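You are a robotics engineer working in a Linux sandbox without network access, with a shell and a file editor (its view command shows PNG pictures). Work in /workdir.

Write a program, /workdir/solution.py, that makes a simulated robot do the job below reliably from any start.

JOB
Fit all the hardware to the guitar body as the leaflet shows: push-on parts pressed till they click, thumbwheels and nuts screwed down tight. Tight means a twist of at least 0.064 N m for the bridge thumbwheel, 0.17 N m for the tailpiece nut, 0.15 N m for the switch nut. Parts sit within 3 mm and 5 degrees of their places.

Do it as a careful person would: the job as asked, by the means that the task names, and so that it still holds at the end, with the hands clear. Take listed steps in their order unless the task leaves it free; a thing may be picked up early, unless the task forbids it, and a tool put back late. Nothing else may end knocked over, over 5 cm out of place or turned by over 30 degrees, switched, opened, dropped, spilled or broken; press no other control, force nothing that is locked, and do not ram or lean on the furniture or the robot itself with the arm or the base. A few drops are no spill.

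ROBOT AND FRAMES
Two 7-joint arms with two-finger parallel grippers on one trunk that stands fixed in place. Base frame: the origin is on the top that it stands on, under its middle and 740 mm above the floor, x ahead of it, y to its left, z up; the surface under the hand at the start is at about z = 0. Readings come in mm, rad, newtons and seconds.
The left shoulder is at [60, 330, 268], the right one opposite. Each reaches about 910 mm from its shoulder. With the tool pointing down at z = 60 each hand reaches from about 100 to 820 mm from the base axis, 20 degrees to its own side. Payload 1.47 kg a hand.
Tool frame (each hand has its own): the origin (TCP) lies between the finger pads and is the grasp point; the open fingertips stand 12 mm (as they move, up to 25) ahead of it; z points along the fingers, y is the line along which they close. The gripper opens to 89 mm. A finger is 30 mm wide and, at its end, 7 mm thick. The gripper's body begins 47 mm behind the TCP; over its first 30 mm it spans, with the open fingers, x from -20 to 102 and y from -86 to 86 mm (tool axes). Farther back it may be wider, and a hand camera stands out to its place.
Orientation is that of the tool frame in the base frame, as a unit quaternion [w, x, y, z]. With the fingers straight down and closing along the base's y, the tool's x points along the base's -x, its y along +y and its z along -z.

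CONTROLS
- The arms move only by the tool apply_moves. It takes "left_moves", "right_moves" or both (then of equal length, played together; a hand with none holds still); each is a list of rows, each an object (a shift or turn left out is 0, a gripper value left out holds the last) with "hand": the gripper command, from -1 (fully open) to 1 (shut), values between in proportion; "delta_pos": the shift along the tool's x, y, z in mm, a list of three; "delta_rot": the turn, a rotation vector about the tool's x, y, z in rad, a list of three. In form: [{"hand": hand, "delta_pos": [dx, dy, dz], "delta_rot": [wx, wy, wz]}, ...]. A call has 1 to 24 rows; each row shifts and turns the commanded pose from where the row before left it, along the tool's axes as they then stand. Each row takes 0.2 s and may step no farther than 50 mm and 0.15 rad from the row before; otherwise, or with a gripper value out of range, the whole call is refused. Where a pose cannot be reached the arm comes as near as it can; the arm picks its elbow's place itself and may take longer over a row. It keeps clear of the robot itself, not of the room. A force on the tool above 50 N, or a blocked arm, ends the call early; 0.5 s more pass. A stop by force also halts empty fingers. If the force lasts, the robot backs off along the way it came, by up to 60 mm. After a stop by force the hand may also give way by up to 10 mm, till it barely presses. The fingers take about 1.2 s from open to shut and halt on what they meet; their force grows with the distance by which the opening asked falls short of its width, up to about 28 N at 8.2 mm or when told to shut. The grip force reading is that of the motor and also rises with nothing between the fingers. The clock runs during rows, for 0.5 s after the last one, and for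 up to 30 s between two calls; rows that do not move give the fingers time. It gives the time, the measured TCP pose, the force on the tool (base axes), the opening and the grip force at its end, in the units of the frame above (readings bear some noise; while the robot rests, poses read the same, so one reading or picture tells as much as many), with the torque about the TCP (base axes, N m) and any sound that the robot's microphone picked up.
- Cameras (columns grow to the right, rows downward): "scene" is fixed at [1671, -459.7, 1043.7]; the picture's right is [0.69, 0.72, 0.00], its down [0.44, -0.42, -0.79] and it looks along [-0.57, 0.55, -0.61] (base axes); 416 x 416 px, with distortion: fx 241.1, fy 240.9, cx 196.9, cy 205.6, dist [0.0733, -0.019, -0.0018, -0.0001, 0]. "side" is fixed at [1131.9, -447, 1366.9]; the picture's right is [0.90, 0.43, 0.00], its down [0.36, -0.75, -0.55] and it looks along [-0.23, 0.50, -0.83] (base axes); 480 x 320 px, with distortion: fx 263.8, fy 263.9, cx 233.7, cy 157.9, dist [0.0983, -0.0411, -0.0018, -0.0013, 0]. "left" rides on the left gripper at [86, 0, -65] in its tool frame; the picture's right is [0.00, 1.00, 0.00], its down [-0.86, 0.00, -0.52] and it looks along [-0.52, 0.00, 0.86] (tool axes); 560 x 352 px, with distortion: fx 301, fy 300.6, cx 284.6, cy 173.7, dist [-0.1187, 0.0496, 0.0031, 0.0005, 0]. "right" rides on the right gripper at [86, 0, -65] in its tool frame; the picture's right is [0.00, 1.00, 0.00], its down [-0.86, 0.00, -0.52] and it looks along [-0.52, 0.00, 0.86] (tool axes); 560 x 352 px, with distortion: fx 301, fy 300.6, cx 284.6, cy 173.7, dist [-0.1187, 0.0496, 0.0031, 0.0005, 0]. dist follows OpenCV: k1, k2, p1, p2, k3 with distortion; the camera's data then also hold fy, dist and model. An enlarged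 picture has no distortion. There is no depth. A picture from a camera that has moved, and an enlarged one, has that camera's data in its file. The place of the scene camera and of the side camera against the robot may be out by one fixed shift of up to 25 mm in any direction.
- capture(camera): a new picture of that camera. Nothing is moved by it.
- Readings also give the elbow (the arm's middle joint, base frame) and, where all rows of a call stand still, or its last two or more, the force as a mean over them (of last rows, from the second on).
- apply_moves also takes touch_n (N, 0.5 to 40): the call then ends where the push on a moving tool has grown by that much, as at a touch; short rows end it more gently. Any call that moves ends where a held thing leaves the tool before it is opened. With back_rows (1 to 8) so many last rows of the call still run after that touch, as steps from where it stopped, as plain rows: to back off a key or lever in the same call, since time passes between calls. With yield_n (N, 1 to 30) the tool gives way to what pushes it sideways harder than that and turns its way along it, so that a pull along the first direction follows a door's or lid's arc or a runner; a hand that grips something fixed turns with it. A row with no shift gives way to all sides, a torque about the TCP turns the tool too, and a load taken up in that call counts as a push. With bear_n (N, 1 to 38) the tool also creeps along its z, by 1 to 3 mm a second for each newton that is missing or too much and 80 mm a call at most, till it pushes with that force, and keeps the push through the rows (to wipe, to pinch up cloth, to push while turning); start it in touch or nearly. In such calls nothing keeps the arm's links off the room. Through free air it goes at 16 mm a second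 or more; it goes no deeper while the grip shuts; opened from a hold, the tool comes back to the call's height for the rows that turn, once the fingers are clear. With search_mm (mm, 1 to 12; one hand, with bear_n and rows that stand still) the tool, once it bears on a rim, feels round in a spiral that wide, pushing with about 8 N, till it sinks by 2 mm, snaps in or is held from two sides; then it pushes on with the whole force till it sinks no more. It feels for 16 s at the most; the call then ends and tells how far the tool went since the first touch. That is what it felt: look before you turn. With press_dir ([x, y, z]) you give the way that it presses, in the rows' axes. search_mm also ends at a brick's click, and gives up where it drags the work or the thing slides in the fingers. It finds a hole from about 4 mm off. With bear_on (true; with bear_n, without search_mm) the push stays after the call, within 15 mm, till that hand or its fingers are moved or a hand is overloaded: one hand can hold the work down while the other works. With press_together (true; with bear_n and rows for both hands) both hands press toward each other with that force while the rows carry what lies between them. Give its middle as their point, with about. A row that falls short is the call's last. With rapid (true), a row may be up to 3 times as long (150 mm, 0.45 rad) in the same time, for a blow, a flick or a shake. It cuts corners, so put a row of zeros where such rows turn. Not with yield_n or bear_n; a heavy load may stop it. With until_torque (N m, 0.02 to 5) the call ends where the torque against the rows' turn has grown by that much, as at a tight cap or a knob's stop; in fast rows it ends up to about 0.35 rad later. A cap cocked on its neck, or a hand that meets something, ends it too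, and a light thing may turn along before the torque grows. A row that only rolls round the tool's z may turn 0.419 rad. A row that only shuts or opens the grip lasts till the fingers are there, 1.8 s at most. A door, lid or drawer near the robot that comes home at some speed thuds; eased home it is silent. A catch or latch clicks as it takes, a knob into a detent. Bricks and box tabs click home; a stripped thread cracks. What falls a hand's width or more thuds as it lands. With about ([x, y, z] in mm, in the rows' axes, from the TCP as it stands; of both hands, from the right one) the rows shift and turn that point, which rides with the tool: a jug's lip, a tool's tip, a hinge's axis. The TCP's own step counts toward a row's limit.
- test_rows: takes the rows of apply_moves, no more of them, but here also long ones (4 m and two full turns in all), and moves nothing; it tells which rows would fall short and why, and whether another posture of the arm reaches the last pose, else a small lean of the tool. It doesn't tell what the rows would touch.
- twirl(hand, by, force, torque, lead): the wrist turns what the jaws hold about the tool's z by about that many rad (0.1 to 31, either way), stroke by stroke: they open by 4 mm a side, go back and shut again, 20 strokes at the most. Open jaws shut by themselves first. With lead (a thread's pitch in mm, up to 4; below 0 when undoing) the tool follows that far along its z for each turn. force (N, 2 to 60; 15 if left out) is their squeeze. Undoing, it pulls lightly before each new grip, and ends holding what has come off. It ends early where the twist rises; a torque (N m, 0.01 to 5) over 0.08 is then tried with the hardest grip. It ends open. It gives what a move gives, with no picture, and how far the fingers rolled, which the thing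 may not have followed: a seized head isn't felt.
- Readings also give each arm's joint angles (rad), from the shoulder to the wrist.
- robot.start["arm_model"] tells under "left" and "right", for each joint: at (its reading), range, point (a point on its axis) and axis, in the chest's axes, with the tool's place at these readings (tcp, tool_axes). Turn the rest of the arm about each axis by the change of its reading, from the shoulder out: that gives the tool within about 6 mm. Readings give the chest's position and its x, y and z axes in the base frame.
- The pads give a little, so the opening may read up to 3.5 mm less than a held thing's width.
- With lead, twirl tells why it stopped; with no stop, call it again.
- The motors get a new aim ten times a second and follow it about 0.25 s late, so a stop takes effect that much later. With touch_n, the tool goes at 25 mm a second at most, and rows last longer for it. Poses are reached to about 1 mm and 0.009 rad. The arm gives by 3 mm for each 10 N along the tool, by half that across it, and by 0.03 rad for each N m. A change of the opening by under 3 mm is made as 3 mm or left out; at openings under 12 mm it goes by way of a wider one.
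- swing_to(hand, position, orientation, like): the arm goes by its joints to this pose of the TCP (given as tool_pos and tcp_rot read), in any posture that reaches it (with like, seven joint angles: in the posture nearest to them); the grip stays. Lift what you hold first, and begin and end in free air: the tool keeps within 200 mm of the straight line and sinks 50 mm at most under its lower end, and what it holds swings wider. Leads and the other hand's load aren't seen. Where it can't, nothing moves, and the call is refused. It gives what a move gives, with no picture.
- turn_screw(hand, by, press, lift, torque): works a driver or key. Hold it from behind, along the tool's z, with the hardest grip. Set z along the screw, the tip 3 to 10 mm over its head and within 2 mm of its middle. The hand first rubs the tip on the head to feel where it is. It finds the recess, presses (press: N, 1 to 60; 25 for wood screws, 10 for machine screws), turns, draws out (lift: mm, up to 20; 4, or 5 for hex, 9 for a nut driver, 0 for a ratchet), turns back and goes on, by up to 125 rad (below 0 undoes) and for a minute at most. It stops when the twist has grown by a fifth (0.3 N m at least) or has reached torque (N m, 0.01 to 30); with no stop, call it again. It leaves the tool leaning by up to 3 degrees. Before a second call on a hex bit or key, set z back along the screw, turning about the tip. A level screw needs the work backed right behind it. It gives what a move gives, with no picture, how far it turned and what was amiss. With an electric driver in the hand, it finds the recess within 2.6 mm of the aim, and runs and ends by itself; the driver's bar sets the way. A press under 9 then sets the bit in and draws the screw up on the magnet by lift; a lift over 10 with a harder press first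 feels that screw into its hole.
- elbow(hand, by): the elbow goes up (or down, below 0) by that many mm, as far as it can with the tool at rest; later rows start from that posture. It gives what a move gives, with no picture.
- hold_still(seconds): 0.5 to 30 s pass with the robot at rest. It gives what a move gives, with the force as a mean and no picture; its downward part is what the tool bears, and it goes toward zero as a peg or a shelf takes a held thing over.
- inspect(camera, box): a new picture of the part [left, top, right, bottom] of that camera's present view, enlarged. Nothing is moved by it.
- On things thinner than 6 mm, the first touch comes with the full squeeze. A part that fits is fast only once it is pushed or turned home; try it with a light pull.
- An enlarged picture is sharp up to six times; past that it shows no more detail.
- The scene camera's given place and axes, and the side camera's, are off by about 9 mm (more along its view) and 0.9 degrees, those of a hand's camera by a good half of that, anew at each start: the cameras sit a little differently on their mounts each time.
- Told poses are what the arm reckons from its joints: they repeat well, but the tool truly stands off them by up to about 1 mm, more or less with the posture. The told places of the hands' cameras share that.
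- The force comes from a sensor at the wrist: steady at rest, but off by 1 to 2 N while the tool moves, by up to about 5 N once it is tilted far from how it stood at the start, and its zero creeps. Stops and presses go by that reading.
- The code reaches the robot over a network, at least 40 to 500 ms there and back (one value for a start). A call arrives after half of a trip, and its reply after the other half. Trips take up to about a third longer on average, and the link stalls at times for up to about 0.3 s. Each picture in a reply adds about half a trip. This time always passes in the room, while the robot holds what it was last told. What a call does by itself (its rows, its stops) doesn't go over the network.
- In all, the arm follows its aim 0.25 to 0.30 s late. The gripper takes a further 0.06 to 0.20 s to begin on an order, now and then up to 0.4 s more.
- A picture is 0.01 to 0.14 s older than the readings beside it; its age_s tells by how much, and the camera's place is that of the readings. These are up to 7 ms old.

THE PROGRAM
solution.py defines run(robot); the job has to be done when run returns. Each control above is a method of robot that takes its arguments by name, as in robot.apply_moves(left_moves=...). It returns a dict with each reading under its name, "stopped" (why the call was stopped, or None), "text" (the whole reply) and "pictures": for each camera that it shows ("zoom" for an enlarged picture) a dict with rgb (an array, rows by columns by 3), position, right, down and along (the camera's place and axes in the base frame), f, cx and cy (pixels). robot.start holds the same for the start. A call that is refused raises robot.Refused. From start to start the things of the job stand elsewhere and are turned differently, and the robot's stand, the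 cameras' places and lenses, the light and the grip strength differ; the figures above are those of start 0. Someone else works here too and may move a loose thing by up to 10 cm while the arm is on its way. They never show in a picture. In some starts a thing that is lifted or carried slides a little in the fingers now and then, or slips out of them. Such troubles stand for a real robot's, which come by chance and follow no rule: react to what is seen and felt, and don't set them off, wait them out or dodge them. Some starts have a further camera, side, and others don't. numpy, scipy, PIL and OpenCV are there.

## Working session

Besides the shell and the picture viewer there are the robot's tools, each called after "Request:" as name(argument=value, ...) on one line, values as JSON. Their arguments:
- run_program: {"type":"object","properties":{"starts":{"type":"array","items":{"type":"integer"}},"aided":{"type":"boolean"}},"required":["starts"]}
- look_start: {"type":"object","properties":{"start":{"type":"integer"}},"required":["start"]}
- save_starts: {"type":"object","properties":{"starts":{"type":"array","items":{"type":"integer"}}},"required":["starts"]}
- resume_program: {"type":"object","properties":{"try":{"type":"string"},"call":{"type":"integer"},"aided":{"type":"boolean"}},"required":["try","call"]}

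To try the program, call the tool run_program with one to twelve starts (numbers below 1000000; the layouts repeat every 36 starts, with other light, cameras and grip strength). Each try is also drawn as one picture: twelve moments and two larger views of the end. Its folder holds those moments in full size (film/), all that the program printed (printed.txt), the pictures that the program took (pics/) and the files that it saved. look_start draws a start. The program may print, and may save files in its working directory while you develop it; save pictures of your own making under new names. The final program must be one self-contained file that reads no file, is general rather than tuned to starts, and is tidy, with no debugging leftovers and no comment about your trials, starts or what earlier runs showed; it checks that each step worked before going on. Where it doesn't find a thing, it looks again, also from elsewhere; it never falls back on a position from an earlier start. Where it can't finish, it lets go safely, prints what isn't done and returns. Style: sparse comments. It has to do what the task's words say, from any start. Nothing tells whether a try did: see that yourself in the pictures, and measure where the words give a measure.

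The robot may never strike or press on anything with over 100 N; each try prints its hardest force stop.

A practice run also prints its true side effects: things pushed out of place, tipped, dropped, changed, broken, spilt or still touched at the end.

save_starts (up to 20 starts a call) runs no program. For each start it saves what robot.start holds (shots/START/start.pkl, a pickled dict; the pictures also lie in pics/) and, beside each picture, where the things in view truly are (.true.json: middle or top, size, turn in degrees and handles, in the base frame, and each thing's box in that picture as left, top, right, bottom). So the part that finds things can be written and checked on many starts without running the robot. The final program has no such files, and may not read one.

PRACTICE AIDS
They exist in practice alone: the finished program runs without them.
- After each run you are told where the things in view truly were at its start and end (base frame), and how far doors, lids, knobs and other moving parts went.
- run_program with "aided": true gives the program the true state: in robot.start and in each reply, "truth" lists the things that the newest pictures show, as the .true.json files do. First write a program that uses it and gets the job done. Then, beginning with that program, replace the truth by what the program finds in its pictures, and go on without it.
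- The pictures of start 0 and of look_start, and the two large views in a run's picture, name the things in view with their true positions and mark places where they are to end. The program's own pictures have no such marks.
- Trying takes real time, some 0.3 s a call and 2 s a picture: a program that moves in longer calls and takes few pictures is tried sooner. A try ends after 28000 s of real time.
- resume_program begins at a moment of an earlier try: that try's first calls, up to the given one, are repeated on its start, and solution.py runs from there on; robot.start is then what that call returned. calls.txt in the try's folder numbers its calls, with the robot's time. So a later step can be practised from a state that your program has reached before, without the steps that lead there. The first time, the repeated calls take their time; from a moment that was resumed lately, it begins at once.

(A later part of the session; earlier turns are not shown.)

```bash
cd /workdir && cat src/50_job.py
```

```text
# ---------------------------------------------------------------- the job

RELAY, STRIP = (-10, 80), (21, 0)  # bare places on the guitar's top where a part can be set down
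CLEAR = 88  # the height that clears everything on the guitar
PROBES = raised(np.r_[[[0, 0]], circle(1.2, n=6)[[0, 3, 1, 4, 2, 5]], circle(2.3, n=9)], 0)


class Lost(Exception):
    pass


def grip_at(at, yaw, width, pitch=0.):
    """The tool's pose that has the fingertips at that point; their lower corner, if it is pitched."""
    R = down(yaw, pitch)
    return Pose(at - R @ [-15.5 * np.sign(pitch), 0, tip_depth(width)], R)


def lying_frame(kind, pose):
    """A level frame under a part that lies on its side, with x along its length."""
    along, middle = (pose.R[:, 0], kind.base / 2 * Z) if kind.period else (pose.R[:, 2], kind.middle)
    return flat(*pose(middle)[:2], kind.bottom(pose), heading(along))


def corner_grip(pose):
    """Takes the lying switch tip by the corner of the pads, so that pitching the hand stands it up."""
    return lying_frame(TIP, pose) @ grip_at([10, 0, 0.3], math.pi, TIP.width, -0.38)


def grips(kind, pose):
    """The width to close on, and the ways to take the part as it lies, each with a cost."""
    if kind is GUARD:
        return kind.width, [(0, pose @ grip_at([20, -5.7, kind.hold], math.pi, kind.width, 0.3))]
    frame, width, hold = pose, kind.width, kind.hold
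    if lying(pose):
        frame = lying_frame(kind, pose)
        width, hold = (kind.base, kind.width - 4) if kind.period else (kind.width, 2)
    elif not upright(pose):
        frames = [flat(*pose(kind.middle)[:2], kind.bottom(pose), yaw) for yaw in np.arange(0, 6.2, math.pi / 6)]
        return width, [(0, frame @ grip_at([-19, 0, 1], 0, width, -0.3)) for frame in frames]
    yaws = np.arange(0, 6.2, math.pi / 12 if is_round(kind, pose) else math.pi)
    offsets = np.array([0, 1, -1, 2, -2]) * (11 if kind.period else 5.5)
    return width, [((x / offsets[-1]) ** 2 * 0.6, frame @ grip_at(turn(yaw * Z) @ [x, 0, hold], yaw, width))
                   for yaw in yaws for x in offsets]


def clutter(view, kind, pose, width):
    """A measure of what else shows where the fingers of a grip would come down."""
    chart = Chart(view, pose(kind.middle), kind.radius + 45, pose(kind.middle)[2])
    own = cv2.fillConvexPoly(np.zeros(chart.edges.shape, np.uint8),
                             cv2.convexHull(chart.cast(pose(kind.points)).round().astype(np.int32)), 1)
    foreign = (chart.edges > 0.45) & (cv2.dilate(own, np.ones((5, 5))) == 0)
    points, strength = chart.grid[foreign], (chart.edges[foreign] - 0.45) / 0.5

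    def measure(grip):
        x, y = np.abs((points - grip([0, 0, 20])) @ turn(heading(grip.R[:, 1]) * Z))[:, [1, 0]].T
        under = ((20 - x) / 4).clip(0, 1) * ((width / 2 + 21 - y) / 9).clip(0, 1) * (y > width / 2 - 2)
        return (strength * under).sum() / 40

    return measure


class Job:
    def __init__(self, robot):
        self.robot = robot
        self.hands = Hand(robot, 'right'), Hand(robot, 'left')
        self.guitar, self.fitted, self.doubts = None, [], []
        self.patches, self.emptied, self.doubted, self.shunned, self.hint = [], [], [], [], None

    def use(self, hand):
        for other in self.hands:
            if other is not hand:
                other.park()
        return hand

    def hand_for(self, point, then=None):
        """The hand that reaches the point best; if both do, the one that reaches `then` best."""
        able = [hand for hand in self.hands if hand.reaches(point) and point[1] * hand.side > -140]
        goal = then if then is not None and able else point
        return self.use(min(able or self.hands, key=lambda hand: distance(hand.shoulder, goal)))

    # ---- looking

    def begin(self):
        for hand in self.hands:
            hand.park()
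        for hand in self.hands:
            for attempt in range(3):
                if attempt or self.guitar is None:
                    self.guitar = rough_guitar([View(self.robot.capture(camera='scene')['pictures']['scene'])])
                guitar = calibrate(self.use(hand), self.guitar(TOP * Z))
                if guitar:
                    self.guitar = guitar
                    break
            else:
                raise Lost('the guitar body was not found')
            for x in (410, 600):
                self.patches += self.scan(hand, [x, 360 * hand.side, 4])

    def scan(self, hand, station, pitch=0.45):
        """The patches in two pictures round the station."""
        station, patches = np.array(station, float), []
        self.use(hand).travel(hand.facing(station, down(math.pi, pitch), 400))
        for centre in station + np.outer([-105, 105], Y):
            view = self.covered(hand.zoom(centre + raised(oblong(250, 300), 0), 3), hand, self.fitted)
            for spot in (centre[:2] + [x, y] for x in (-55, 55) for y in (-105, 0, 105)):
                levels = self.levels([*spot, 0], 50)
                patches += [Patch(view, np.r_[spot, z]) for z in (8, TOP) if z in levels]
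        return patches

    def survey(self, shift, pitch):
        self.find_guitar(self.hands[0])
        self.patches, self.emptied = [], []
        for y, hand in zip((0, -360, 360), (self.hands[0], *self.hands)):
            for x in (410, 610):
                self.patches += self.scan(hand, [x + shift, y + 2 * shift, 4], pitch)

    def find_guitar(self, hand):
        for yaw in (0, -0.7, 0.7):
            centre = self.guitar(TOP * Z)
            self.use(hand).travel(hand.facing(centre, down(math.pi + yaw, 0.45), 400))
            view = self.covered(hand.look(), hand, [])
            pose, support = align(GUITAR, [view], rough_guitar([view]), [15, 15, 0, 0, 0, 5], (24, 16, 10, 6, 3))
            note('find guitar', pose.p, round(support, 2))
            if support > 0.45:
                self.guitar = pose
                return
        raise Lost('the guitar body is not to be seen')

    def covered(self, view, hand, seats):
        view.covers = view.covers + [(self.guitar @ seat.pose, seat.kind.planes, 1.5) for seat in seats]
        if hand.load:
            view.covers.append((hand.pose @ hand.held, hand.load.planes, 2.5))
        return view

    def sight_guitar(self, hand, views, seats):
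        """The guitar's pose as this arm reckons it from where it stands, or None if it isn't where it was."""
        views = [self.covered(copy.copy(view), hand, seats) for view in views]
        pose, _ = align(GUITAR, views[:1], self.guitar, [5, 5, 0, 0, 0, 2], (24, 12, 6))
        pose, support = align(GUITAR, views, pose, [2, 2, 0.3, 0, 0, 1], (8, 4, 3))
        note('guitar', pose.p, round(math.degrees(heading(pose.R[:, 0])), 2), 'support', round(support, 2))
        if support > 0.5:
            self.guitar = flat(*pose.p[:2], 0, heading(pose.R[:, 0]))
            return pose

    def sight_load(self, hand, view):
        """Checks how the part sits in the fingers."""
        kind, axes = hand.load, turn((heading(hand.pose.R[:, 1]) - math.pi / 2) * Z)
        pose, spin = hand.pose @ hand.held, 2 * (kind is GUARD)

        def best(starts, spread, reaches):
            return max((align(kind.shape, [view], pose.nudged(np.r_[axes @ [x, 0, z], axes @ [0, pitch, 0]]),
                              spread, reaches, axes) for x, z, pitch in starts), key=lambda f: f[1])

        sunk, support = best([(0, 0, 0), (0, -5, 0)], [0.25, 1, 4, 0, 0.3, spin], (12, 6, 3))
        swung, better = best([(x, z, pitch) for x, z in ((0, 0), (0, -5), (5, 0), (-5, 0)) for pitch in (0, 20, -20)],
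                             [4, 1, 4, 0, 8, spin], (20, 10, 5, 3))
        note('held', *[x for q, s in ((sunk, support), (swung, better)) for x in ((q.p - pose.p) @ hand.pose.R, round(turn_vector(q.R @ pose.R.T) @ hand.pose.R[:, 1], 2), round(s, 2))])
        moved = apart(swung, sunk) > 3 and better > support + (0.05 if kind.period else 0.12)
        hand.held = hand.pose.inverse() @ (swung if moved else sunk)
        if max(support, better) < 0.4:
            raise Trouble(f'the {kind.name} does not sit well in the fingers')

    def inside(self, point):
        """How far the point is within the guitar's outline."""
        return cv2.pointPolygonTest(BODY.astype(np.float32), self.guitar.inverse()(point)[:2].tolist(), True)

    def levels(self, point, margin):
        """The heights at which something may lie near the point."""
        inside = self.inside(point)
        return BENCH_LEVELS * (inside < margin) + GUITAR_LEVELS * (inside > -margin)

    def free(self, point):
        """Whether a loose part may be at this point."""
        local = self.guitar.inverse()(point)
        return (point[0] < 720 and abs(point[1]) < 600 and (point[0] > 320 or abs(point[1]) > 230)
                and all(distance(local[:2], seat.pose.p[:2]) > 9 for seat in self.fitted))

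    def leads(self, kind):
        """Places to look at, the likeliest first, with the ways that the part may lie there."""
        hint, self.hint = self.hint, None
        if hint is not None:
            yield hint, kind.rolls
            yield from self.ranked(kind, self.scan(self.hand_for(hint), hint), kind.rolls, [], 3)
        yield from self.ranked(kind, self.patches, kind.rolls[:2] if kind in (TIP, BRIDGE) else (0,), self.emptied, 6)
        for shift, pitch in ((10, 0.45), (-15, 0.25)):
            self.survey(shift, pitch)
            yield from self.ranked(kind, self.patches, kind.rolls, [], 8)

    def ranked(self, kind, patches, rolls, passed, count):
        def near(spot, others):
            return sum(distance(spot[:2], other[:2]) < 15 for other in others)

        doubted, chosen = [spot for other, spot in self.doubted if other is kind], []
        found = [(merit - 0.15 * near(spot, doubted), spot) for merit, spot in sightings(kind, patches, rolls)]
        for merit, spot in sorted(found, key=lambda f: -f[0]):
            if merit > 0.33 and len(chosen) < count and self.free(spot) and not near(spot, passed + chosen):
                chosen.append(spot)
                note('lead', kind.name, spot, round(merit, 2))
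                yield spot, rolls

    def find(self, seat):
        for spot, rolls in self.leads(seat.kind):
            found = self.examine(seat, spot, rolls)
            if found:
                return found
            self.doubted.append((seat.kind, spot))
        raise Lost(f'no loose {seat.kind.name} is to be seen')

    def examine(self, seat, spot, rolls):
        """Looks at the spot from above and from a slant; gives the hand, the part's pose and the view from above."""
        kind, hand = seat.kind, self.hand_for(spot, self.guitar(seat.pose.p))
        hand.travel(hand.facing(spot, down(hand.azimuth(spot) + math.pi, 0.45), 260 + 1.2 * max(0, 420 - spot[0])))
        above = hand.zoom(spot + raised(circle(kind.radius + 40), 0), 0)
        masked = self.covered(copy.copy(above), hand, self.fitted)
        guesses = [(merit, pose) for merit, pose in candidates(kind, masked, spot, 25, rolls) if self.free(pose.p)]
        note('above', [(round(m, 2), p(kind.middle).round()) for m, p in guesses[:3]])
        for merit, guess in guesses[:2]:
            if merit < max(0.3, guesses[0][0] - 0.15):
                break
            middle = guess(kind.middle)
            width, grip = self.choose_grip(hand, kind, guess, above)
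            hand.open_to(width + 10)
            hand.travel(hand.eased(Pose([*middle[:2], CLEAR + 26], down(heading(grip.R[:, 1]) - math.pi / 2))))
            slanted = self.covered(hand.zoom(middle + raised(circle(kind.radius + 15), 0), 0), hand, self.fitted)
            pose = identify(kind, [masked, slanted], guess, self.levels(middle, 20))
            if pose:
                return hand, pose, above

    # ---- handling

    def choose_grip(self, hand, kind, pose, view):
        width, ways = grips(kind, pose)
        bare = any(distance(pose(kind.middle), self.guitar([*spot, TOP + 7])) < 22 for spot in (RELAY, STRIP))
        if bare and kind is TIP and lying(pose):
            ways.append((-3, corner_grip(pose)))
        crowding = clutter(view, kind, pose, width)

        def cost(way):
            own, grip = way
            onward = 0 if upright(pose) else self.stand(hand, kind, pose, grip.inverse() @ pose)[0]
            failed = sum(math.exp(-(apart(grip, other) / 25) ** 2) for other in self.shunned)
            return own + (0 if bare else crowding(grip)) + hand.strain(grip) + onward * (own >= 0) + 2 * failed

        best = min(ways, key=cost)
        note('grip', 'own', round(best[0], 2), 'crowd', round(crowding(best[1]), 2), 'strain', round(hand.strain(best[1]), 2), 'roll', round(hand.roll(best[1]), 2))
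        return width, best[1]

    def pick(self, hand, kind, pose, view):
        width, grip = self.choose_grip(hand, kind, pose, view)
        self.hint = pose(kind.middle) - kind.middle
        self.shunned.append(grip)
        hand.open_to(width + 9)
        hand.glide(Pose([*grip.p[:2], max(hand.pose.p[2], grip.p[2] + 30)], grip.R))
        hand.go(grip.shifted(22 * Z))
        if hand.feel(grip, 3):
            hand.bear(0)
            hand.rise(0.5 + tip_depth(width) - tip_depth(hand.width))
        if hand.pose.p[2] - grip.p[2] > 4 + max(0, -kind.hold):
            raise Trouble(f'something is in the way of the fingers at the {kind.name}')
        hand.shut()
        if not -4.5 < hand.width - width < 5:
            raise Trouble(f'the {kind.name} was not gripped')
        reached = grip @ Pose(grip.inverse()(hand.pose.p) * [1, 0, 1])
        hand.load, hand.span, hand.held = kind, hand.width, reached.inverse() @ pose
        self.shunned.pop()
        self.emptied += [self.hint] * (self.inside(pose.p) < 0)
        # An off-centre grip means a neighbour on the other side, which may overhang the part.
        offset = (grip.p - pose(kind.middle)) * [1, 1, 0]
        if is_round(kind, pose) and np.linalg.norm(offset) > 3 and pose.p[2] < 12:
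            hand.go(hand.pose.shifted(7 * unit(offset) + Z), step=4)

    def carry(self, hand, goal):
        """Lifts the part clear and takes it to above the tool's pose `goal`."""
        def above(tool):
            return tool.shifted((CLEAR - hand.load.bottom(tool @ hand.held)) * Z)

        swings = np.linalg.norm(hand.pose.R[2] - goal.R[2]) > 0.5
        hand.glide(above(hand.pose).shifted(20 * swings * Z))
        hand.glide(above(goal).shifted(20 * swings * Z))
        if swings:
            hand.glide(above(goal))
        if abs(hand.width - hand.span) > 4:
            raise Trouble(f'the {hand.load.name} slipped from the fingers')

    def stand(self, hand, kind, pose, held):
        """The best way to set a part down on the guitar's top, as its cost and the tool's pose.

        One on its head is tipped onto its side; one on its side till it will fall on its foot, or else
        turned for a better grip."""
        if kind.period:
            spot, yaw, roll = (STRIP, math.pi / 2, 0.7 * np.sign(pose.R[2, 1])) if lying(pose) else (RELAY, 0, 0)
            ways = [(0, self.guitar @ flat(*spot, TOP, yaw + half) @ kind.resting(roll)) for half in (0, math.pi)]
        else:
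            axis = unit(held.R[:, 2] * [1, 0, 1])
            held = Pose(held(kind.middle) - axis * kind.height / 2, np.c_[Y, np.cross(axis, Y), axis])
            rolls = {0: 0, 0.55: 20 if kind is TIP else 0.5, math.pi / 2: 3, 1.8: 4, 2: 4.5}
            ways = [(cost, self.guitar @ flat(*RELAY, TOP, yaw) @ kind.resting(way * roll))
                    for roll, cost in rolls.items() for way in (1, -1) for yaw in np.arange(0, 6.2, math.pi / 12)]
        tips, rated = raised(oblong(31, 1), tip_depth(kind.width)), []
        for cost, rest in ways:
            tool = rest @ held.inverse()
            if tool.R[2, 2] < 0 and -0.5 < tool.R[2, 0] < 0.89:
                cost += hand.strain(corner_grip(rest)) if kind is TIP and lying(rest) else 0
                rated.append((cost + hand.strain(tool) + max(0, TOP - tool(tips)[:, 2].min()) / 5, tool))
        return min(rated, key=lambda r: r[0], default=(99, None))

    def set_down(self, hand):
        kind, pose = hand.load, hand.pose @ hand.held
        tool = self.stand(hand, kind, pose, hand.held)[1]
        if not tool:
            raise Trouble(f'the {kind.name} cannot be set down as it is held')
        self.carry(hand, tool)
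        if not self.sight_guitar(hand, [hand.look()], self.fitted):
            self.find_guitar(hand)
        tool = self.stand(hand, kind, pose, hand.held)[1]
        if apart(hand.pose, Pose([*tool.p[:2], hand.pose.p[2]], tool.R)) > 8:
            self.carry(hand, tool)
        hand.go(tool.shifted(12 * Z))
        hand.feel(tool.shifted(-3 * Z))
        hand.bear(0.5)
        note('set down', kind.bottom(hand.pose @ hand.held))
        self.hint = np.r_[(hand.pose @ hand.held)(kind.middle)[:2], TOP]
        self.release(hand)
        hand.go(hand.pose.shifted(-22 * hand.pose.R[:, 2] * (kind.period > 0 and lying(pose))), step=4)
        hand.rise(CLEAR + 35 - hand.pose.p[2])

    def release(self, hand):
        hand.open_to(hand.width + 7)
        hand.load = None

    def placing(self, hand, seat):
        """The seat's pose in the guitar's frame, turned as suits the hand."""
        back = hand.held.inverse()
        spots = [seat.pose @ flat(0, 0, 0, yaw) for yaw in np.arange(0, 6.2, seat.kind.period or math.pi / 12)]
        return min(spots, key=lambda spot: hand.strain(self.guitar @ spot @ back))

    def can_fit(self, hand, seat):
        tool = self.guitar @ self.placing(hand, seat) @ hand.held.inverse()
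        lean, slack = {TIP: (1.35, 10), GUARD: (0.6, 45)}.get(seat.kind, (0.3, 5))
        return -tool.R[2, 2] > math.cos(lean) and hand.stretch(tool) < REACH + slack

    def fetch(self, seat):
        """Gets the part into a hand that can fit it, by way of the guitar's top if need be."""
        for _ in range(4):
            hand, pose, view = self.find(seat)
            self.pick(hand, seat.kind, pose, view)
            if self.can_fit(hand, seat):
                return hand
            self.set_down(hand)
        raise Trouble(f'no grip on the {seat.kind.name} suits its place')

    # ---- fitting

    def insert(self, hand, seat):
        """Puts the held part onto its post; gives the seat's pose as this arm reckons it."""
        kind, spot, guitar = seat.kind, self.placing(hand, seat), self.guitar

        def tool(z):
            return guitar @ spot.shifted((z - seat.home) * Z) @ hand.held.inverse()

        for _ in range(4):
            self.carry(hand, tool(CLEAR))
            views = [hand.look(), hand.zoom(np.r_[(hand.pose @ hand.held)(kind.points), (guitar @ spot)(kind.points)], 10)]
            self.sight_load(hand, views[1])
            if not self.can_fit(hand, seat):
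                raise Trouble(f'the {kind.name} has turned in the fingers')
            guitar = self.sight_guitar(hand, views, self.fitted)
            if not guitar:
                self.find_guitar(hand)
                guitar = self.guitar
            if apart(hand.pose, tool(CLEAR)) > 15:
                continue
            if self.probe(hand, seat, tool(0), guitar.p[2]):
                return guitar @ spot
        raise Trouble(f'the {kind.name} does not go onto its post')

    def probe(self, hand, seat, base, level):
        """Feels round till the part sinks onto its post; the tool's pose `base` would put it at the guitar's `level`."""
        def height():
            return seat.kind.bottom(hand.pose @ hand.held) - level

        def lower(offset):
            hand.go(hand.pose.shifted(max(0, top + 2 - height()) * Z), base.shifted(offset + (top + 3) * Z))
            hand.feel(base.shifted(offset + (seat.home - 2) * Z))
            note('probe', offset[:2], 'off', ((hand.pose.p - base.p) @ turn(heading(hand.pose.R[:, 1]) * Z - math.pi / 2 * Z))[:2] * [-1, 1], 'proud', round(height() - seat.rests, 1))

        top, goal, hand.heard = seat.meets, seat.rests + 2, False
        hand.go(base.shifted((top + 9) * Z))
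        if top - seat.rests < 6:  # it sinks so little that the post's top has to be felt first
            lower(4 * base.R[:, 1])
            hand.bear(0)
            top, goal = max(top, height()), height() - 1.5
        for offset in PROBES:
            lower(offset)
            before = math.inf
            while goal - 0.5 < height() < before - 1 and not hand.heard:
                before = height()
                hand.bear(6)
                if goal - 0.5 < height() < before - 1:
                    hand.bear(0)
                    hand.feel(hand.pose.shifted((seat.home - 2 - height()) * Z))
                note('  eased', round(height() - seat.rests, 1))
            hand.bear(0)
            if abs(hand.width - hand.span) > 4:
                raise Trouble(f'the {seat.kind.name} slipped from the fingers')
            if height() < goal or hand.heard:
                return True
        return False

    def screw(self, hand, seat, place, proud):
        """Turns the part down till the twist is reached."""
        kind = seat.kind
        yaw = min(np.arange(0, 6.2, 0.1), key=lambda yaw: hand.strain(Pose(place.p, down(yaw))) + apart(hand.pose, Pose(hand.pose.p, down(yaw))) / 200)
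        grip = grip_at(place.p + (proud + kind.hold) * Z, yaw, kind.width)
        hand.open_to(kind.width + 7)
        hand.glide(grip.shifted(max(0, hand.pose.p[2] - grip.p[2]) * Z))
        hand.feel(grip, 3)
        hand.shut()
        if abs(hand.width - kind.width) > 4:
            return False
        hand.bear(4)
        left = 2 * math.pi * (proud + 2.5)
        while left > 1:
            reply = self.robot.twirl(hand=hand.name, by=min(left, 25), force=20, torque=seat.torque, lead=1)
            stopped = hand.read(reply)
            if stopped:
                return 'torque' in stopped
            left -= max(1, reply['fingers rolled'])
        return False

    def press(self, hand, seat, place, proud):
        """Pushes the part home with the fingertips, till it clicks if it is one that does."""
        kind = seat.kind
        gap = {RING: 42, WASHER: 17}.get(kind, 0)
        yaws = heading(place.R[:, 0]) + np.arange(0, 6.2, math.pi if kind.period else math.pi / 12)
        tool = min((grip_at(place(kind.height * Z), yaw, gap) for yaw in yaws), key=hand.strain)
        hand.glide(tool.shifted(max(proud + 15, hand.pose.p[2] - tool.p[2]) * Z))
        hand.open_to(gap)
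        hand.go(tool.shifted((proud + 5) * Z))
        if not hand.feel(tool.shifted(-4 * Z)):
            return False
        for force in (13, 23, 33, 42) if seat.clicks else (9,):
            hand.bear(force)
            if hand.heard:
                break
        note('pressed', force, 'heard', hand.heard, 'proud', round(hand.pose.p[2] - tool.p[2], 1))
        hand.bear(0)
        return hand.heard or not seat.clicks

    def withdraw(self, hand, seat):
        hand.rise(max(CLEAR + 26, seat.rests + seat.kind.height + 50) - hand.pose.p[2])

    def check(self, hand, seat):
        """The seat's pose and how far the part stands proud of it, as seen; None if the part isn't there."""
        self.withdraw(hand, seat)
        hand.open_to(60)
        view = hand.look()
        guitar = self.sight_guitar(hand, [view], self.fitted + [seat])
        if not guitar:
            self.find_guitar(hand)
            guitar, view = self.guitar, hand.zoom((self.guitar @ seat.pose)(seat.kind.points), 20)
        place = guitar @ seat.pose
        if seat.kind is RING:
            self.covered(view, hand, [s for s in self.fitted if s.kind is not RING])
        pose, support = max((align(seat.kind.shape, [view], place.shifted(z * Z), [0.1, 0.1, 3, 0, 0, 0], (6, 3))
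                             for z in (0, 4, 8)), key=lambda f: f[1])
        note('check', 'proud', (pose.p - place.p), 'support', round(support, 2), 'colour', round(seat.kind.likeness([view], pose), 2))
        return (place, pose.p[2] - place.p[2]) if support > 0.45 else None

    def fit_part(self, seat):
        hand = self.fetch(seat)
        place = self.insert(hand, seat)
        proud, heard = seat.kind.bottom(hand.pose @ hand.held) - place.p[2], hand.heard
        self.release(hand)
        self.hint = np.r_[place.p[:2], TOP]
        for _ in range(3):
            if seat.torque:
                fast = self.screw(hand, seat, place, max(0, proud))
            else:
                self.withdraw(hand, seat)
                hand = self.use(hand) if hand.reaches(place.p) else self.approach(place)
                hand.heard = heard
                fast = self.press(hand, seat, place, max(0, proud))
                heard = hand.heard
            seen = self.check(hand, seat)
            if not seen and not (fast and (seat.torque or seat.clicks)):
                raise Trouble(f'the {seat.kind.name} is not on its place')
            place, proud = seen or (place, 0)
            if fast and proud < 2.5:
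                break
        else:
            self.doubts.append(f'the {seat.kind.name} may not be fully home')
        self.fitted.append(seat)
        self.hint, self.shunned = None, []

    def approach(self, place):
        hand = self.hand_for(place.p)
        hand.travel(Pose([*place.p[:2], CLEAR + 26], down(hand.azimuth(place.p) + math.pi)))
        return hand

    def recover(self):
        """Leaves both hands empty and clear."""
        for hand in self.hands:
            if hand.load and abs(hand.width - hand.span) < 4:
                try:
                    self.set_down(hand)
                except Trouble as trouble:
                    note('trouble in recovery', trouble)
            if hand.load:
                point = (hand.pose @ hand.held).p
                self.hint, hand.load = np.r_[point[:2], TOP if self.inside(point) > 0 else 4], None
            if hand.pose.p[2] < CLEAR + 26:
                hand.open_to(hand.width + 7)
                hand.rise(CLEAR + 26 - hand.pose.p[2])

    def work(self, seats):
        self.begin()
        for seat in seats:
            note('==', seat.kind.name, seat.pose.p)
            for _ in range(6):
                try:
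                    self.fit_part(seat)
                    break
                except Trouble as trouble:
                    print(f'Trying again: {trouble}.')
                    self.recover()
            else:
                raise Lost(f'the {seat.kind.name} could not be fitted')
```

```bash
cd /workdir && cat src/10_vision.py src/20_hand.py
```

```text
import copy
import math

import cv2
import numpy as np
from scipy import ndimage
from scipy.interpolate import CubicSpline
from scipy.optimize import least_squares
from scipy.spatial import ConvexHull
from scipy.spatial.transform import Rotation

X, Y, Z = np.eye(3)


# ---------------------------------------------------------------- geometry

def turn(vector):
    return cv2.Rodrigues(np.asarray(vector, float))[0]


def turn_vector(R):
    return Rotation.from_matrix(R).as_rotvec()


def unit(v):
    v = np.asarray(v, float)
    return v / np.maximum(np.linalg.norm(v, axis=-1, keepdims=True), 1e-9)


def wrap(angle, period=2 * math.pi):
    return (angle + period / 2) % period - period / 2


def heading(v):
    return math.atan2(v[1], v[0])


def distance(a, b):
    return float(np.linalg.norm(np.subtract(a, b)))


class Pose:
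    def __init__(self, p=(0, 0, 0), R=np.eye(3)):
        self.p, self.R = np.array(p, float), np.array(R, float)

    def __call__(self, points):
        return np.asarray(points, float) @ self.R.T + self.p

    def __matmul__(self, other):
        return Pose(self(other.p), self.R @ other.R)

    def inverse(self):
        return Pose(-self.p @ self.R, self.R.T)

    def shifted(self, by):
        return Pose(self.p + by, self.R)

    def nudged(self, x):
        """Shifted by x[:3] mm and turned by x[3:] hundredths of a radian."""
        return Pose(self.p + x[:3], turn(np.asarray(x[3:6]) / 100) @ self.R)


def flat(x, y, z=0., yaw=0.):
    return Pose([x, y, z], turn(yaw * Z))


def circle(r, at=(0, 0), n=28):
    a = np.arange(n) * 2 * math.pi / n
    return np.c_[np.cos(a), np.sin(a)] * r + at


def oblong(w, h, r=0., at=(0, 0)):
    corners = np.array([[1, 1], [-1, 1], [-1, -1], [1, -1]]) * [w / 2 - r, h / 2 - r]
    if not r:
        return corners + at
    a = np.linspace(0, math.pi / 2, 6) + np.arange(4)[:, None] * math.pi / 2
    points = (corners[:, None] + r * np.stack([np.cos(a), np.sin(a)], -1)).reshape(-1, 2)
    return points[np.linalg.norm(points - np.roll(points, 1, 0), axis=1) > 1e-6] + at


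def curve(knots, n, closed=True):
    knots = np.reshape(knots, (-1, 2)).astype(float)
    if closed:
        knots = np.r_[knots, knots[:1]]
    s = np.r_[0, np.cumsum(np.linalg.norm(np.diff(knots, axis=0), axis=1))]
    spline = CubicSpline(s, knots, bc_type='periodic' if closed else 'natural')
    return spline(np.linspace(0, s[-1], n, endpoint=not closed))


def raised(outline, z):
    return np.c_[outline, np.full(len(outline), float(z))]


def prism(outline, low, high):
    return np.r_[raised(outline, low), raised(outline, high)]


def lathe(*profile, at=(0, 0)):
    return np.concatenate([raised(circle(r, at), z) for r, z in profile])


def faces(points):
    return np.unique(ConvexHull(points).equations.round(6), axis=0)


def hidden(points, eye, planes, margin=-0.05):
    """Whether the convex body with these planes stands between the points and the eye."""
    start = points @ planes[:, :3].T + planes[:, 3] - margin
    slope = (eye - points) @ planes[:, :3].T
    t = -start / np.where(np.abs(slope) < 1e-9, 1e-9, slope)
    return np.where(slope < 0, t, 0).max(1).clip(0) < np.where(slope >= 0, t, 1).min(1).clip(None, 1)


class Shape:
    """The edges of convex solids and of lines drawn on faces, as points with tangents."""

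    def __init__(self, solids=(), loops=(), rims=(), step=1.5, keep=None):
        self.planes, edges = [], []
        for points in solids:
            hull = ConvexHull(points)
            normal = hull.equations[:, :3]
            self.planes.append(faces(points))
            for i, corners in enumerate(hull.simplices):
                for k, j in enumerate(hull.neighbors[i]):
                    bend = normal[i] @ normal[j]
                    if j > i and bend < 0.9999:
                        edges.append((*points[np.delete(corners, k)], normal[i], normal[j], bend < 0.87, 1))
        for loop in loops:
            normal = unit(np.cross(loop - loop[0], np.roll(loop, -1, 0) - loop[0]).sum(0))
            weight = 2 if np.ptp(loop, axis=0).max() < 20 else 1
            edges += [(a, b, normal, normal, True, weight) for a, b in zip(loop, np.roll(loop, -1, 0))]
        for rim in rims:
            edges += [(a, b, Z, unit(np.cross(b - a, Z)), False, 1) for a, b in zip(rim, rim[1:])]
        rows = []
        for a, b, n1, n2, sharp, weight in edges:
            length = distance(a, b)
            n = max(1, round(length / step))
            for s in (np.arange(n) + 0.5) / n:
                rows.append(np.r_[a + s * (b - a), (b - a) / length, n1, n2, sharp, weight * min(1, length / step)])
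        rows = np.array([r for r in rows if keep is None or keep(r[:3])])
        self.P, self.T, self.N1, self.N2 = np.split(rows[:, :12], 4, axis=1)
        self.sharp, self.weight = rows[:, 12] > 0, rows[:, 13]

    def visible(self, eye):
        f1, f2 = (((eye - self.P) * n).sum(1) > 0 for n in (self.N1, self.N2))
        index = np.flatnonzero(np.where(self.sharp, f1 | f2, f1 ^ f2))
        for planes in self.planes:
            index = index[~hidden(self.P[index], eye, planes)]
        return index


# ---------------------------------------------------------------- pictures

class View:
    """A picture; `mount` is the camera's true pose in the frame that the robot tells for it."""

    def __init__(self, picture, mount=Pose(), covers=(), white=1.):
        u, _, vt = np.linalg.svd(np.array([picture[k] for k in ('right', 'down', 'along')], float).T)
        self.told = Pose(picture['position'], u @ vt)
        self.camera = self.told @ mount
        self.rgb = cv2.GaussianBlur((picture['rgb'] / white).astype(np.float32), (0, 0), 0.8)
        self.f = np.array([picture['f'], picture.get('fy', picture['f'])])
        self.c = np.array([picture['cx'], picture['cy']])
        self.k = np.array(picture.get('dist', np.zeros(5)), float)
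        self.size = np.array(self.rgb.shape[1::-1])
        self.grey = np.median(self.rgb[::4, ::4].mean(2))
        self.covers = list(covers)

    def project(self, points, camera=None):
        camera = camera or self.camera
        d = (np.asarray(points, float) - camera.p) @ camera.R
        xy = d[..., :2] / np.maximum(d[..., 2:], 1.)
        if self.k.any():
            x, y = np.moveaxis(xy.clip(-2, 2), -1, 0)
            k1, k2, p1, p2, k3 = self.k
            r2 = x * x + y * y
            g = 1 + r2 * (k1 + r2 * (k2 + r2 * k3))
            xy = np.stack([x * g + 2 * p1 * x * y + p2 * (r2 + 2 * x * x),
                           y * g + p1 * (r2 + 2 * y * y) + 2 * p2 * x * y], -1)
        return xy * self.f + self.c

    def on_level(self, uv, z):
        uv = np.asarray(uv, float)
        K = np.array([[self.f[0], 0, self.c[0]], [0, self.f[1], self.c[1]], [0, 0, 1]])
        xy = cv2.undistortPoints(uv.reshape(-1, 1, 2), K, self.k).reshape(uv.shape)
        ray = np.concatenate([xy, np.ones_like(xy[..., :1])], -1) @ np.linalg.inv(self.camera.R)
        return self.camera.p + ray * (z - self.camera.p[2]) / ray[..., 2:]

    def pixels(self, uv, image=None):
        image = self.rgb if image is None else image
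        grid = np.asarray(uv, np.float32).reshape(len(uv), -1, 2)
        values = cv2.remap(image, grid, None, cv2.INTER_LINEAR, borderMode=cv2.BORDER_REPLICATE)
        return values.reshape(np.shape(uv)[:-1] + image.shape[2:])

    def colours(self, points):
        return self.pixels(self.project(points))

    def shows(self, points, border=3):
        uv = self.project(points)
        ok = ((uv > border) & (uv < self.size - 1 - border)).all(-1)
        for pose, planes, margin in self.covers:
            back = pose.inverse()
            ok[ok] = ~hidden(back(points[ok]), back(self.camera.p), planes, margin)
        return ok

    def share(self, shape, pose):
        """How much of the shape's edges is in plain view."""
        return self.shows(pose(shape.P[shape.visible(pose.inverse()(self.camera.p))])).mean()

    def scale(self, point):
        """Pixels to the millimetre at that point."""
        return self.f[0] / max(20., (point - self.camera.p) @ self.camera.R[:, 2])


def edge_peaks(view, uv, normal, reach):
    """Offsets and strengths of the colour edges that cross each normal within `reach` pixels."""
    steps = np.arange(-reach - 2, reach + 3)
    along = normal[:, ::-1] * [1, -1]
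    line = uv[:, None] + steps[:, None] * normal[:, None]
    profile = sum(view.pixels(line + s * along[:, None]) for s in (-1.5, 0, 1.5)) / 3
    g = np.linalg.norm(profile[:, 2:] - profile[:, :-2], axis=2) / np.sqrt(profile[:, 1:-1].mean(2) / 100 + 0.25)
    a, b, c = g[:, :-2], g[:, 1:-1], g[:, 2:]
    peak = (b > a) & (b >= c)
    offset = steps[2:-2] + np.where(peak, 0.5 * (a - c) / np.minimum(a - 2 * b + c, -1e-6), 0)
    return offset, peak * b ** 2 / (b ** 2 + 64) * np.sqrt(b / (b.max(1, keepdims=True) + 1e-6))


def fit(sights, x0, spread, reaches):
    """Moves the parameters x till modelled edges lie on the pictures' edges.

    A sight is (view, shape, place), where place(x) gives the poses of the shape and of the
    camera. Returns x and, for each sight, the share of its edges that the picture bears out."""
    x, free = np.array(x0, float), np.flatnonzero(spread)
    prior = 1 / np.asarray(spread, float)[free] ** 2
    support = np.zeros(len(sights))
    for reach in reaches:
        blocks = []
        for number, (view, shape, place) in enumerate(sights):
            pose, view.camera = place(x)
            index = shape.visible(pose.inverse()(view.camera.p))
            index = index[view.shows(pose(shape.P[index]))]
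            if len(index) < 5:
                continue
            P = shape.P[index]
            uv = view.project(pose(P))
            normal = unit(view.project(pose(P + 0.1 * shape.T[index])) - uv)[:, ::-1] * [1, -1]
            J = np.zeros((len(P), len(free)))
            for column, i in enumerate(free):
                moved, camera = place(x + 0.01 * (np.arange(len(x)) == i))
                J[:, column] = ((view.project(moved(P), camera) - uv) * normal).sum(1) / 0.01
            blocks.append((J, *edge_peaks(view, uv, normal, reach), shape.weight[index], np.full(len(P), number)))
        if not blocks:
            break
        J, offset, strength, weight, owner = (np.concatenate(b) for b in zip(*blocks))
        dx = np.zeros(len(free))
        for sigma in np.geomspace(reach / 2, max(0.8, reach / 6), 6):
            w = strength * np.exp(-0.5 * ((offset - (J @ dx)[:, None]) / sigma) ** 2)
            total = w.sum(1)
            target = (w * offset).sum(1) / (total + 1e-12)
            w = weight * total / (total + 0.15) / (sigma ** 2 + 1)
            dx = np.linalg.solve(J.T @ (w[:, None] * J) + np.diag(prior),
                                 J.T @ (w * target) - prior * (x - x0)[free])
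        x[free] += dx
        borne = (strength * np.exp(-0.5 * ((offset - (J @ dx)[:, None]) / 1.5) ** 2)).max(1)
        support = np.bincount(owner, weight * borne, len(sights)) / (np.bincount(owner, weight, len(sights)) + 1)
    for view, _, place in sights:
        view.camera = place(x)[1]
    return x, support


def align(shape, views, pose, spread, reaches=(12, 6, 3), axes=np.eye(3)):
    """The pose near the given one that suits the views best, and the support for it.

    `spread` tells how far it may shift along the axes and turn about them."""
    def moved(x):
        return pose.nudged(np.r_[axes @ x[:3], axes @ x[3:]])

    x, support = fit([(v, shape, lambda x, camera=v.camera: (moved(x), camera)) for v in views], np.zeros(6), spread, reaches)
    return moved(x), float(support.mean())


# ---------------------------------------------------------------- hands

DOWN = np.diag([-1., 1., -1.])
CAMERA = Pose([86, 0, -65], np.array([[0, 1, 0], [-.8565, 0, -.5162], [-.5162, 0, .8565]]).T)
BULK = np.array([[x, y, z] for x, y, z in ((-20, 86, -47), (60, 86, -47), (115, 25, -70), (0, 60, -250), (-50, 0, -250))
                 for y in (y, -y)])
GIVE = np.array([[0.45, 0, 0.25], [0, 0.4, 0], [0.25, 0, 0.77]])  # mm / N: outward, across, up
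REACH, CRUISE = 595, 165


class Trouble(Exception):
    pass


def down(yaw, pitch=0.):
    """Fingers down, the camera on the side opposite to `yaw`; `pitch` raises the camera."""
    return turn(yaw * Z) @ turn(pitch * Y) @ DOWN


def tip_depth(width):
    """How far the fingertips stand ahead of the TCP at this opening."""
    return float(np.interp(width, [0, 12, 24, 35, 45, 56, 67, 78, 89],
                           [24, 24.6, 24.7, 24.2, 23.3, 21.6, 19.1, 16, 12]))


def finger_ends(width):
    """The edges of the pads and shells at the ends of both fingers, in the tool's frame."""
    end = tip_depth(width)
    layers = [(oblong(29, 100, 2.4, (0, end - 50.7)), (0, 2)), (oblong(31, 100, 2.2, (0, end - 50)), (2, 7))]
    return Shape([np.array([[x, side * (width / 2 + y), z] for x, z in outline for y in span])
                  for side in (1, -1) for outline, span in layers], step=0.7, keep=lambda p: p[2] > end - 14)


def finger(side, width):
    """The faces of a body round one whole finger, in the tool's frame."""
    return faces([[x, side * (width / 2 + y), tip_depth(width) - back] for x in (15.5, -15.5)
                  for y, back in ((0, 0), (7, 0), (14, 12), (0, 70), (22, 70))])


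class Hand:
    def __init__(self, robot, name):
        self.robot, self.name = robot, name
        self.side = 1 if name == 'left' else -1
        self.model = {k: np.array(v) for k, v in robot.start['arm_model'][name].items()}
        self.chest = Pose(robot.start['chest position'], np.array(robot.start['chest axes']).T)
        self.shoulder = self.chest(self.model['point'][0])
        self.mount, self.white, self.heard = Pose(), np.ones(3), False
        self.load, self.held, self.span, self.zero = None, Pose(), 0., np.zeros(3)
        self.read(robot.start)
        self.lens = self.look()

    def read(self, reply):
        w, x, y, z = reply[self.name + '_tcp_rot']
        self.pose = Pose(reply[self.name + '_tool_pos'], Rotation.from_quat([x, y, z, w]).as_matrix())
        self.force = np.array(reply[self.name + '_wrist_force'])
        self.joints = np.array(reply[self.name + '_joint angles'])
        self.width = reply[self.name + '_grip_width']
        self.heard |= 'snap' in reply['text'] or 'click' in reply['text']
        return reply['stopped']

    def azimuth(self, point):
        return heading(np.subtract(point, self.shoulder))

    def roll(self, pose):
        """The wrist's angle from the middle of its range, for a tool that points roughly down."""
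        return wrap(heading(pose.R[:, 0] + np.cross(Z, pose.R[:, 1])) - self.azimuth(pose.p))

    def stretch(self, pose):
        """The distance from the shoulder to the wrist joint."""
        d = (pose([0, 0, -247]) - self.shoulder) @ pose.R
        return math.hypot(d[2], math.hypot(d[0], d[1]) - 76)

    def reaches(self, point):
        return self.stretch(Pose([*point[:2], 90], DOWN)) < REACH

    def strain(self, pose):
        """How awkward the pose is for the wrist and the elbow, and how near to the leaflet's stand."""
        roll = abs(self.roll(pose))
        x, y, z = pose(BULK).T
        stand = np.minimum(345 - 0.36 * z - x, 280 - np.abs(y + 20)).clip(0).max()
        return 0.05 * roll ** 2 + 30 * max(0, roll - 2.6) + max(0, self.stretch(pose) - REACH) / 10 + stand / 20

    def eased(self, pose):
        """The pose, drawn toward the shoulder as far as a bent elbow needs."""
        while self.stretch(pose) > REACH:
            pose = pose.shifted(5 * unit(self.shoulder - pose([0, 0, -247])))
        return pose

    def posture(self, pose):
        """Joint angles that reach the pose with the elbow up, and by how many mm they miss it."""
        m = self.model

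        def error(q):
            tool = Pose(m['tcp'], m['tool_axes'].T)
            for i in reversed(range(7)):
                R = turn(unit(m['axis'][i]) * (q[i] - m['at'][i]))
                tool = Pose(m['point'][i] - R @ m['point'][i], R) @ tool
            tool = self.chest @ tool
            return np.r_[tool.p - pose.p, 200 * turn_vector(tool.R @ pose.R.T), 3 * q[2], q[4]]

        low, high = m['range'].T + [[0.1], [-0.1]]
        best = min((least_squares(error, [-self.azimuth(pose.p), 0, 0, 1.8, 0, 1.3, q], bounds=(low, high), max_nfev=40)
                    for q in (-2, 0, 2)), key=lambda s: s.cost)
        return best.x.tolist(), np.linalg.norm(best.fun[:6])

    def rows(self, rows, **options):
        return self.read(self.robot.apply_moves(**{self.name + '_moves': rows}, **options))

    def go(self, *poses, step=40., **options):
        """Straight through the poses; returns why it stopped short, if it did."""
        rows, last = [], self.pose
        for pose in poses:
            spin = turn_vector(last.R.T @ pose.R)
            n = max(1, math.ceil(distance(pose.p, last.p) / step), math.ceil(np.linalg.norm(spin) / 0.145))
            for i in range(n):
                shift = (pose.p - last.p) @ last.R @ turn(spin * i / n) / n
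                rows.append({'delta_pos': shift.tolist(), 'delta_rot': (spin / n).tolist()})
            last = pose
        for i in range(0, len(rows), 24):
            stopped = self.rows(rows[i:i + 24], **options)
            if stopped:
                return stopped

    def rise(self, by):
        goal = self.pose.shifted(by * Z)
        if self.go(goal) and not self.load:
            self.go(goal)

    def glide(self, goal):
        """Straight to the pose, with the wrist turning the way that keeps it within its range."""
        start = self.pose
        spin = self.roll(goal) + self.azimuth(goal.p) - self.roll(start) - self.azimuth(start.p)
        lean = turn_vector(turn(-spin * Z) @ goal.R @ start.R.T)
        n = max(1, math.ceil(distance(goal.p, start.p) / 39), math.ceil(math.hypot(spin, np.linalg.norm(lean)) / 0.135))
        stopped = self.go(*(Pose(start.p + s * (goal.p - start.p), turn(s * spin * Z) @ turn(s * lean) @ start.R)
                            for s in np.arange(1, n + 1) / n))
        if stopped or apart(self.pose, goal) > 12:
            raise Trouble(f'the {self.name} hand was stopped on its way ({stopped})')

    def feel(self, goal, step=1.5):
        """Gently to the pose, or as far as a touch; returns whether it touched."""
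        self.zero = self.force
        return self.go(goal, step=step, touch_n=4)

    def bear(self, force):
        """Pushes straight down with that force: the arm gives sideways too, and would drag the work."""
        axes = turn(self.azimuth(self.pose.p) * Z)
        for _ in range(4):
            excess = self.force - self.zero - force * Z
            if np.linalg.norm(excess) < 2:
                return
            shift = 0.85 * axes @ GIVE @ axes.T @ excess
            n = math.ceil(np.linalg.norm(shift) / 3)
            self.rows([{'delta_pos': (shift @ self.pose.R / n).tolist()}] * n + [{}])

    def travel(self, goal):
        """Up, across by the joints, and down."""
        if distance(self.pose.p[:2], goal.p[:2]) > 60 or apart(Pose(goal.p, self.pose.R), goal) > 40:
            if self.pose.p[2] < CRUISE - 5:
                self.rise(CRUISE - self.pose.p[2])
            self.swing(Pose([*goal.p[:2], max(goal.p[2], CRUISE)], goal.R))
        if apart(self.pose, goal) > 2:
            self.go(goal)
        if apart(self.pose, goal) > 5:
            raise Trouble(f'the {self.name} hand was stopped on its way')

    def swing(self, goal):
        x, y, z, w = Rotation.from_matrix(goal.R).as_quat().tolist()
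        try:
            self.read(self.robot.swing_to(hand=self.name, position=goal.p.tolist(), orientation=[w, x, y, z],
                                          like=self.posture(goal)[0]))
        except self.robot.Refused:
            raise Trouble(f'the {self.name} hand finds no way to {goal.p.round()}')

    def open_to(self, width):
        self.rows([{'hand': float(np.clip(1 - width / 44.5, -1, 1))}])

    def shut(self):
        self.rows([{'hand': 1.}])

    def view(self, picture):
        return View(picture, self.mount, [(self.pose, finger(side, self.width), 1.5) for side in (1, -1)], self.white)

    def look(self):
        return self.view(self.robot.capture(camera=self.name)['pictures'][self.name])

    def zoom(self, points, margin=6.):
        """An enlarged picture of the points, with that many mm of room around them."""
        lens = self.lens
        lens.camera = self.pose @ CAMERA @ self.mount
        points = np.reshape(points, (-1, 3))
        uv = lens.project(points)
        low, high = uv.min(0), uv.max(0)
        scale = lens.scale(points.mean(0))
        half = (high - low) / 2 + margin * scale
        half = np.clip((half / lens.size).max(), scale / 8, None).clip(1 / 12, 0.49) * lens.size
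        centre = np.clip((low + high) / 2, half, lens.size - half)
        box = np.r_[centre - half, centre + half].round().astype(int).tolist()
        return self.view(self.robot.inspect(camera=self.name, box=box)['pictures']['zoom'])

    def park(self):
        spot = Pose([380, 430 * self.side, 260], down(math.pi + 0.3 * self.side))
        if apart(self.pose, spot) > 20:
            self.travel(spot)

    def facing(self, point, R, away):
        """The tool's pose that has the point in the middle of the picture, that far away."""
        return self.eased(Pose(point - R @ CAMERA([0, -0.1 * away, away]), R))


def apart(a, b):
    return distance(a.p, b.p) + 100 * np.linalg.norm(turn_vector(a.R.T @ b.R))
```

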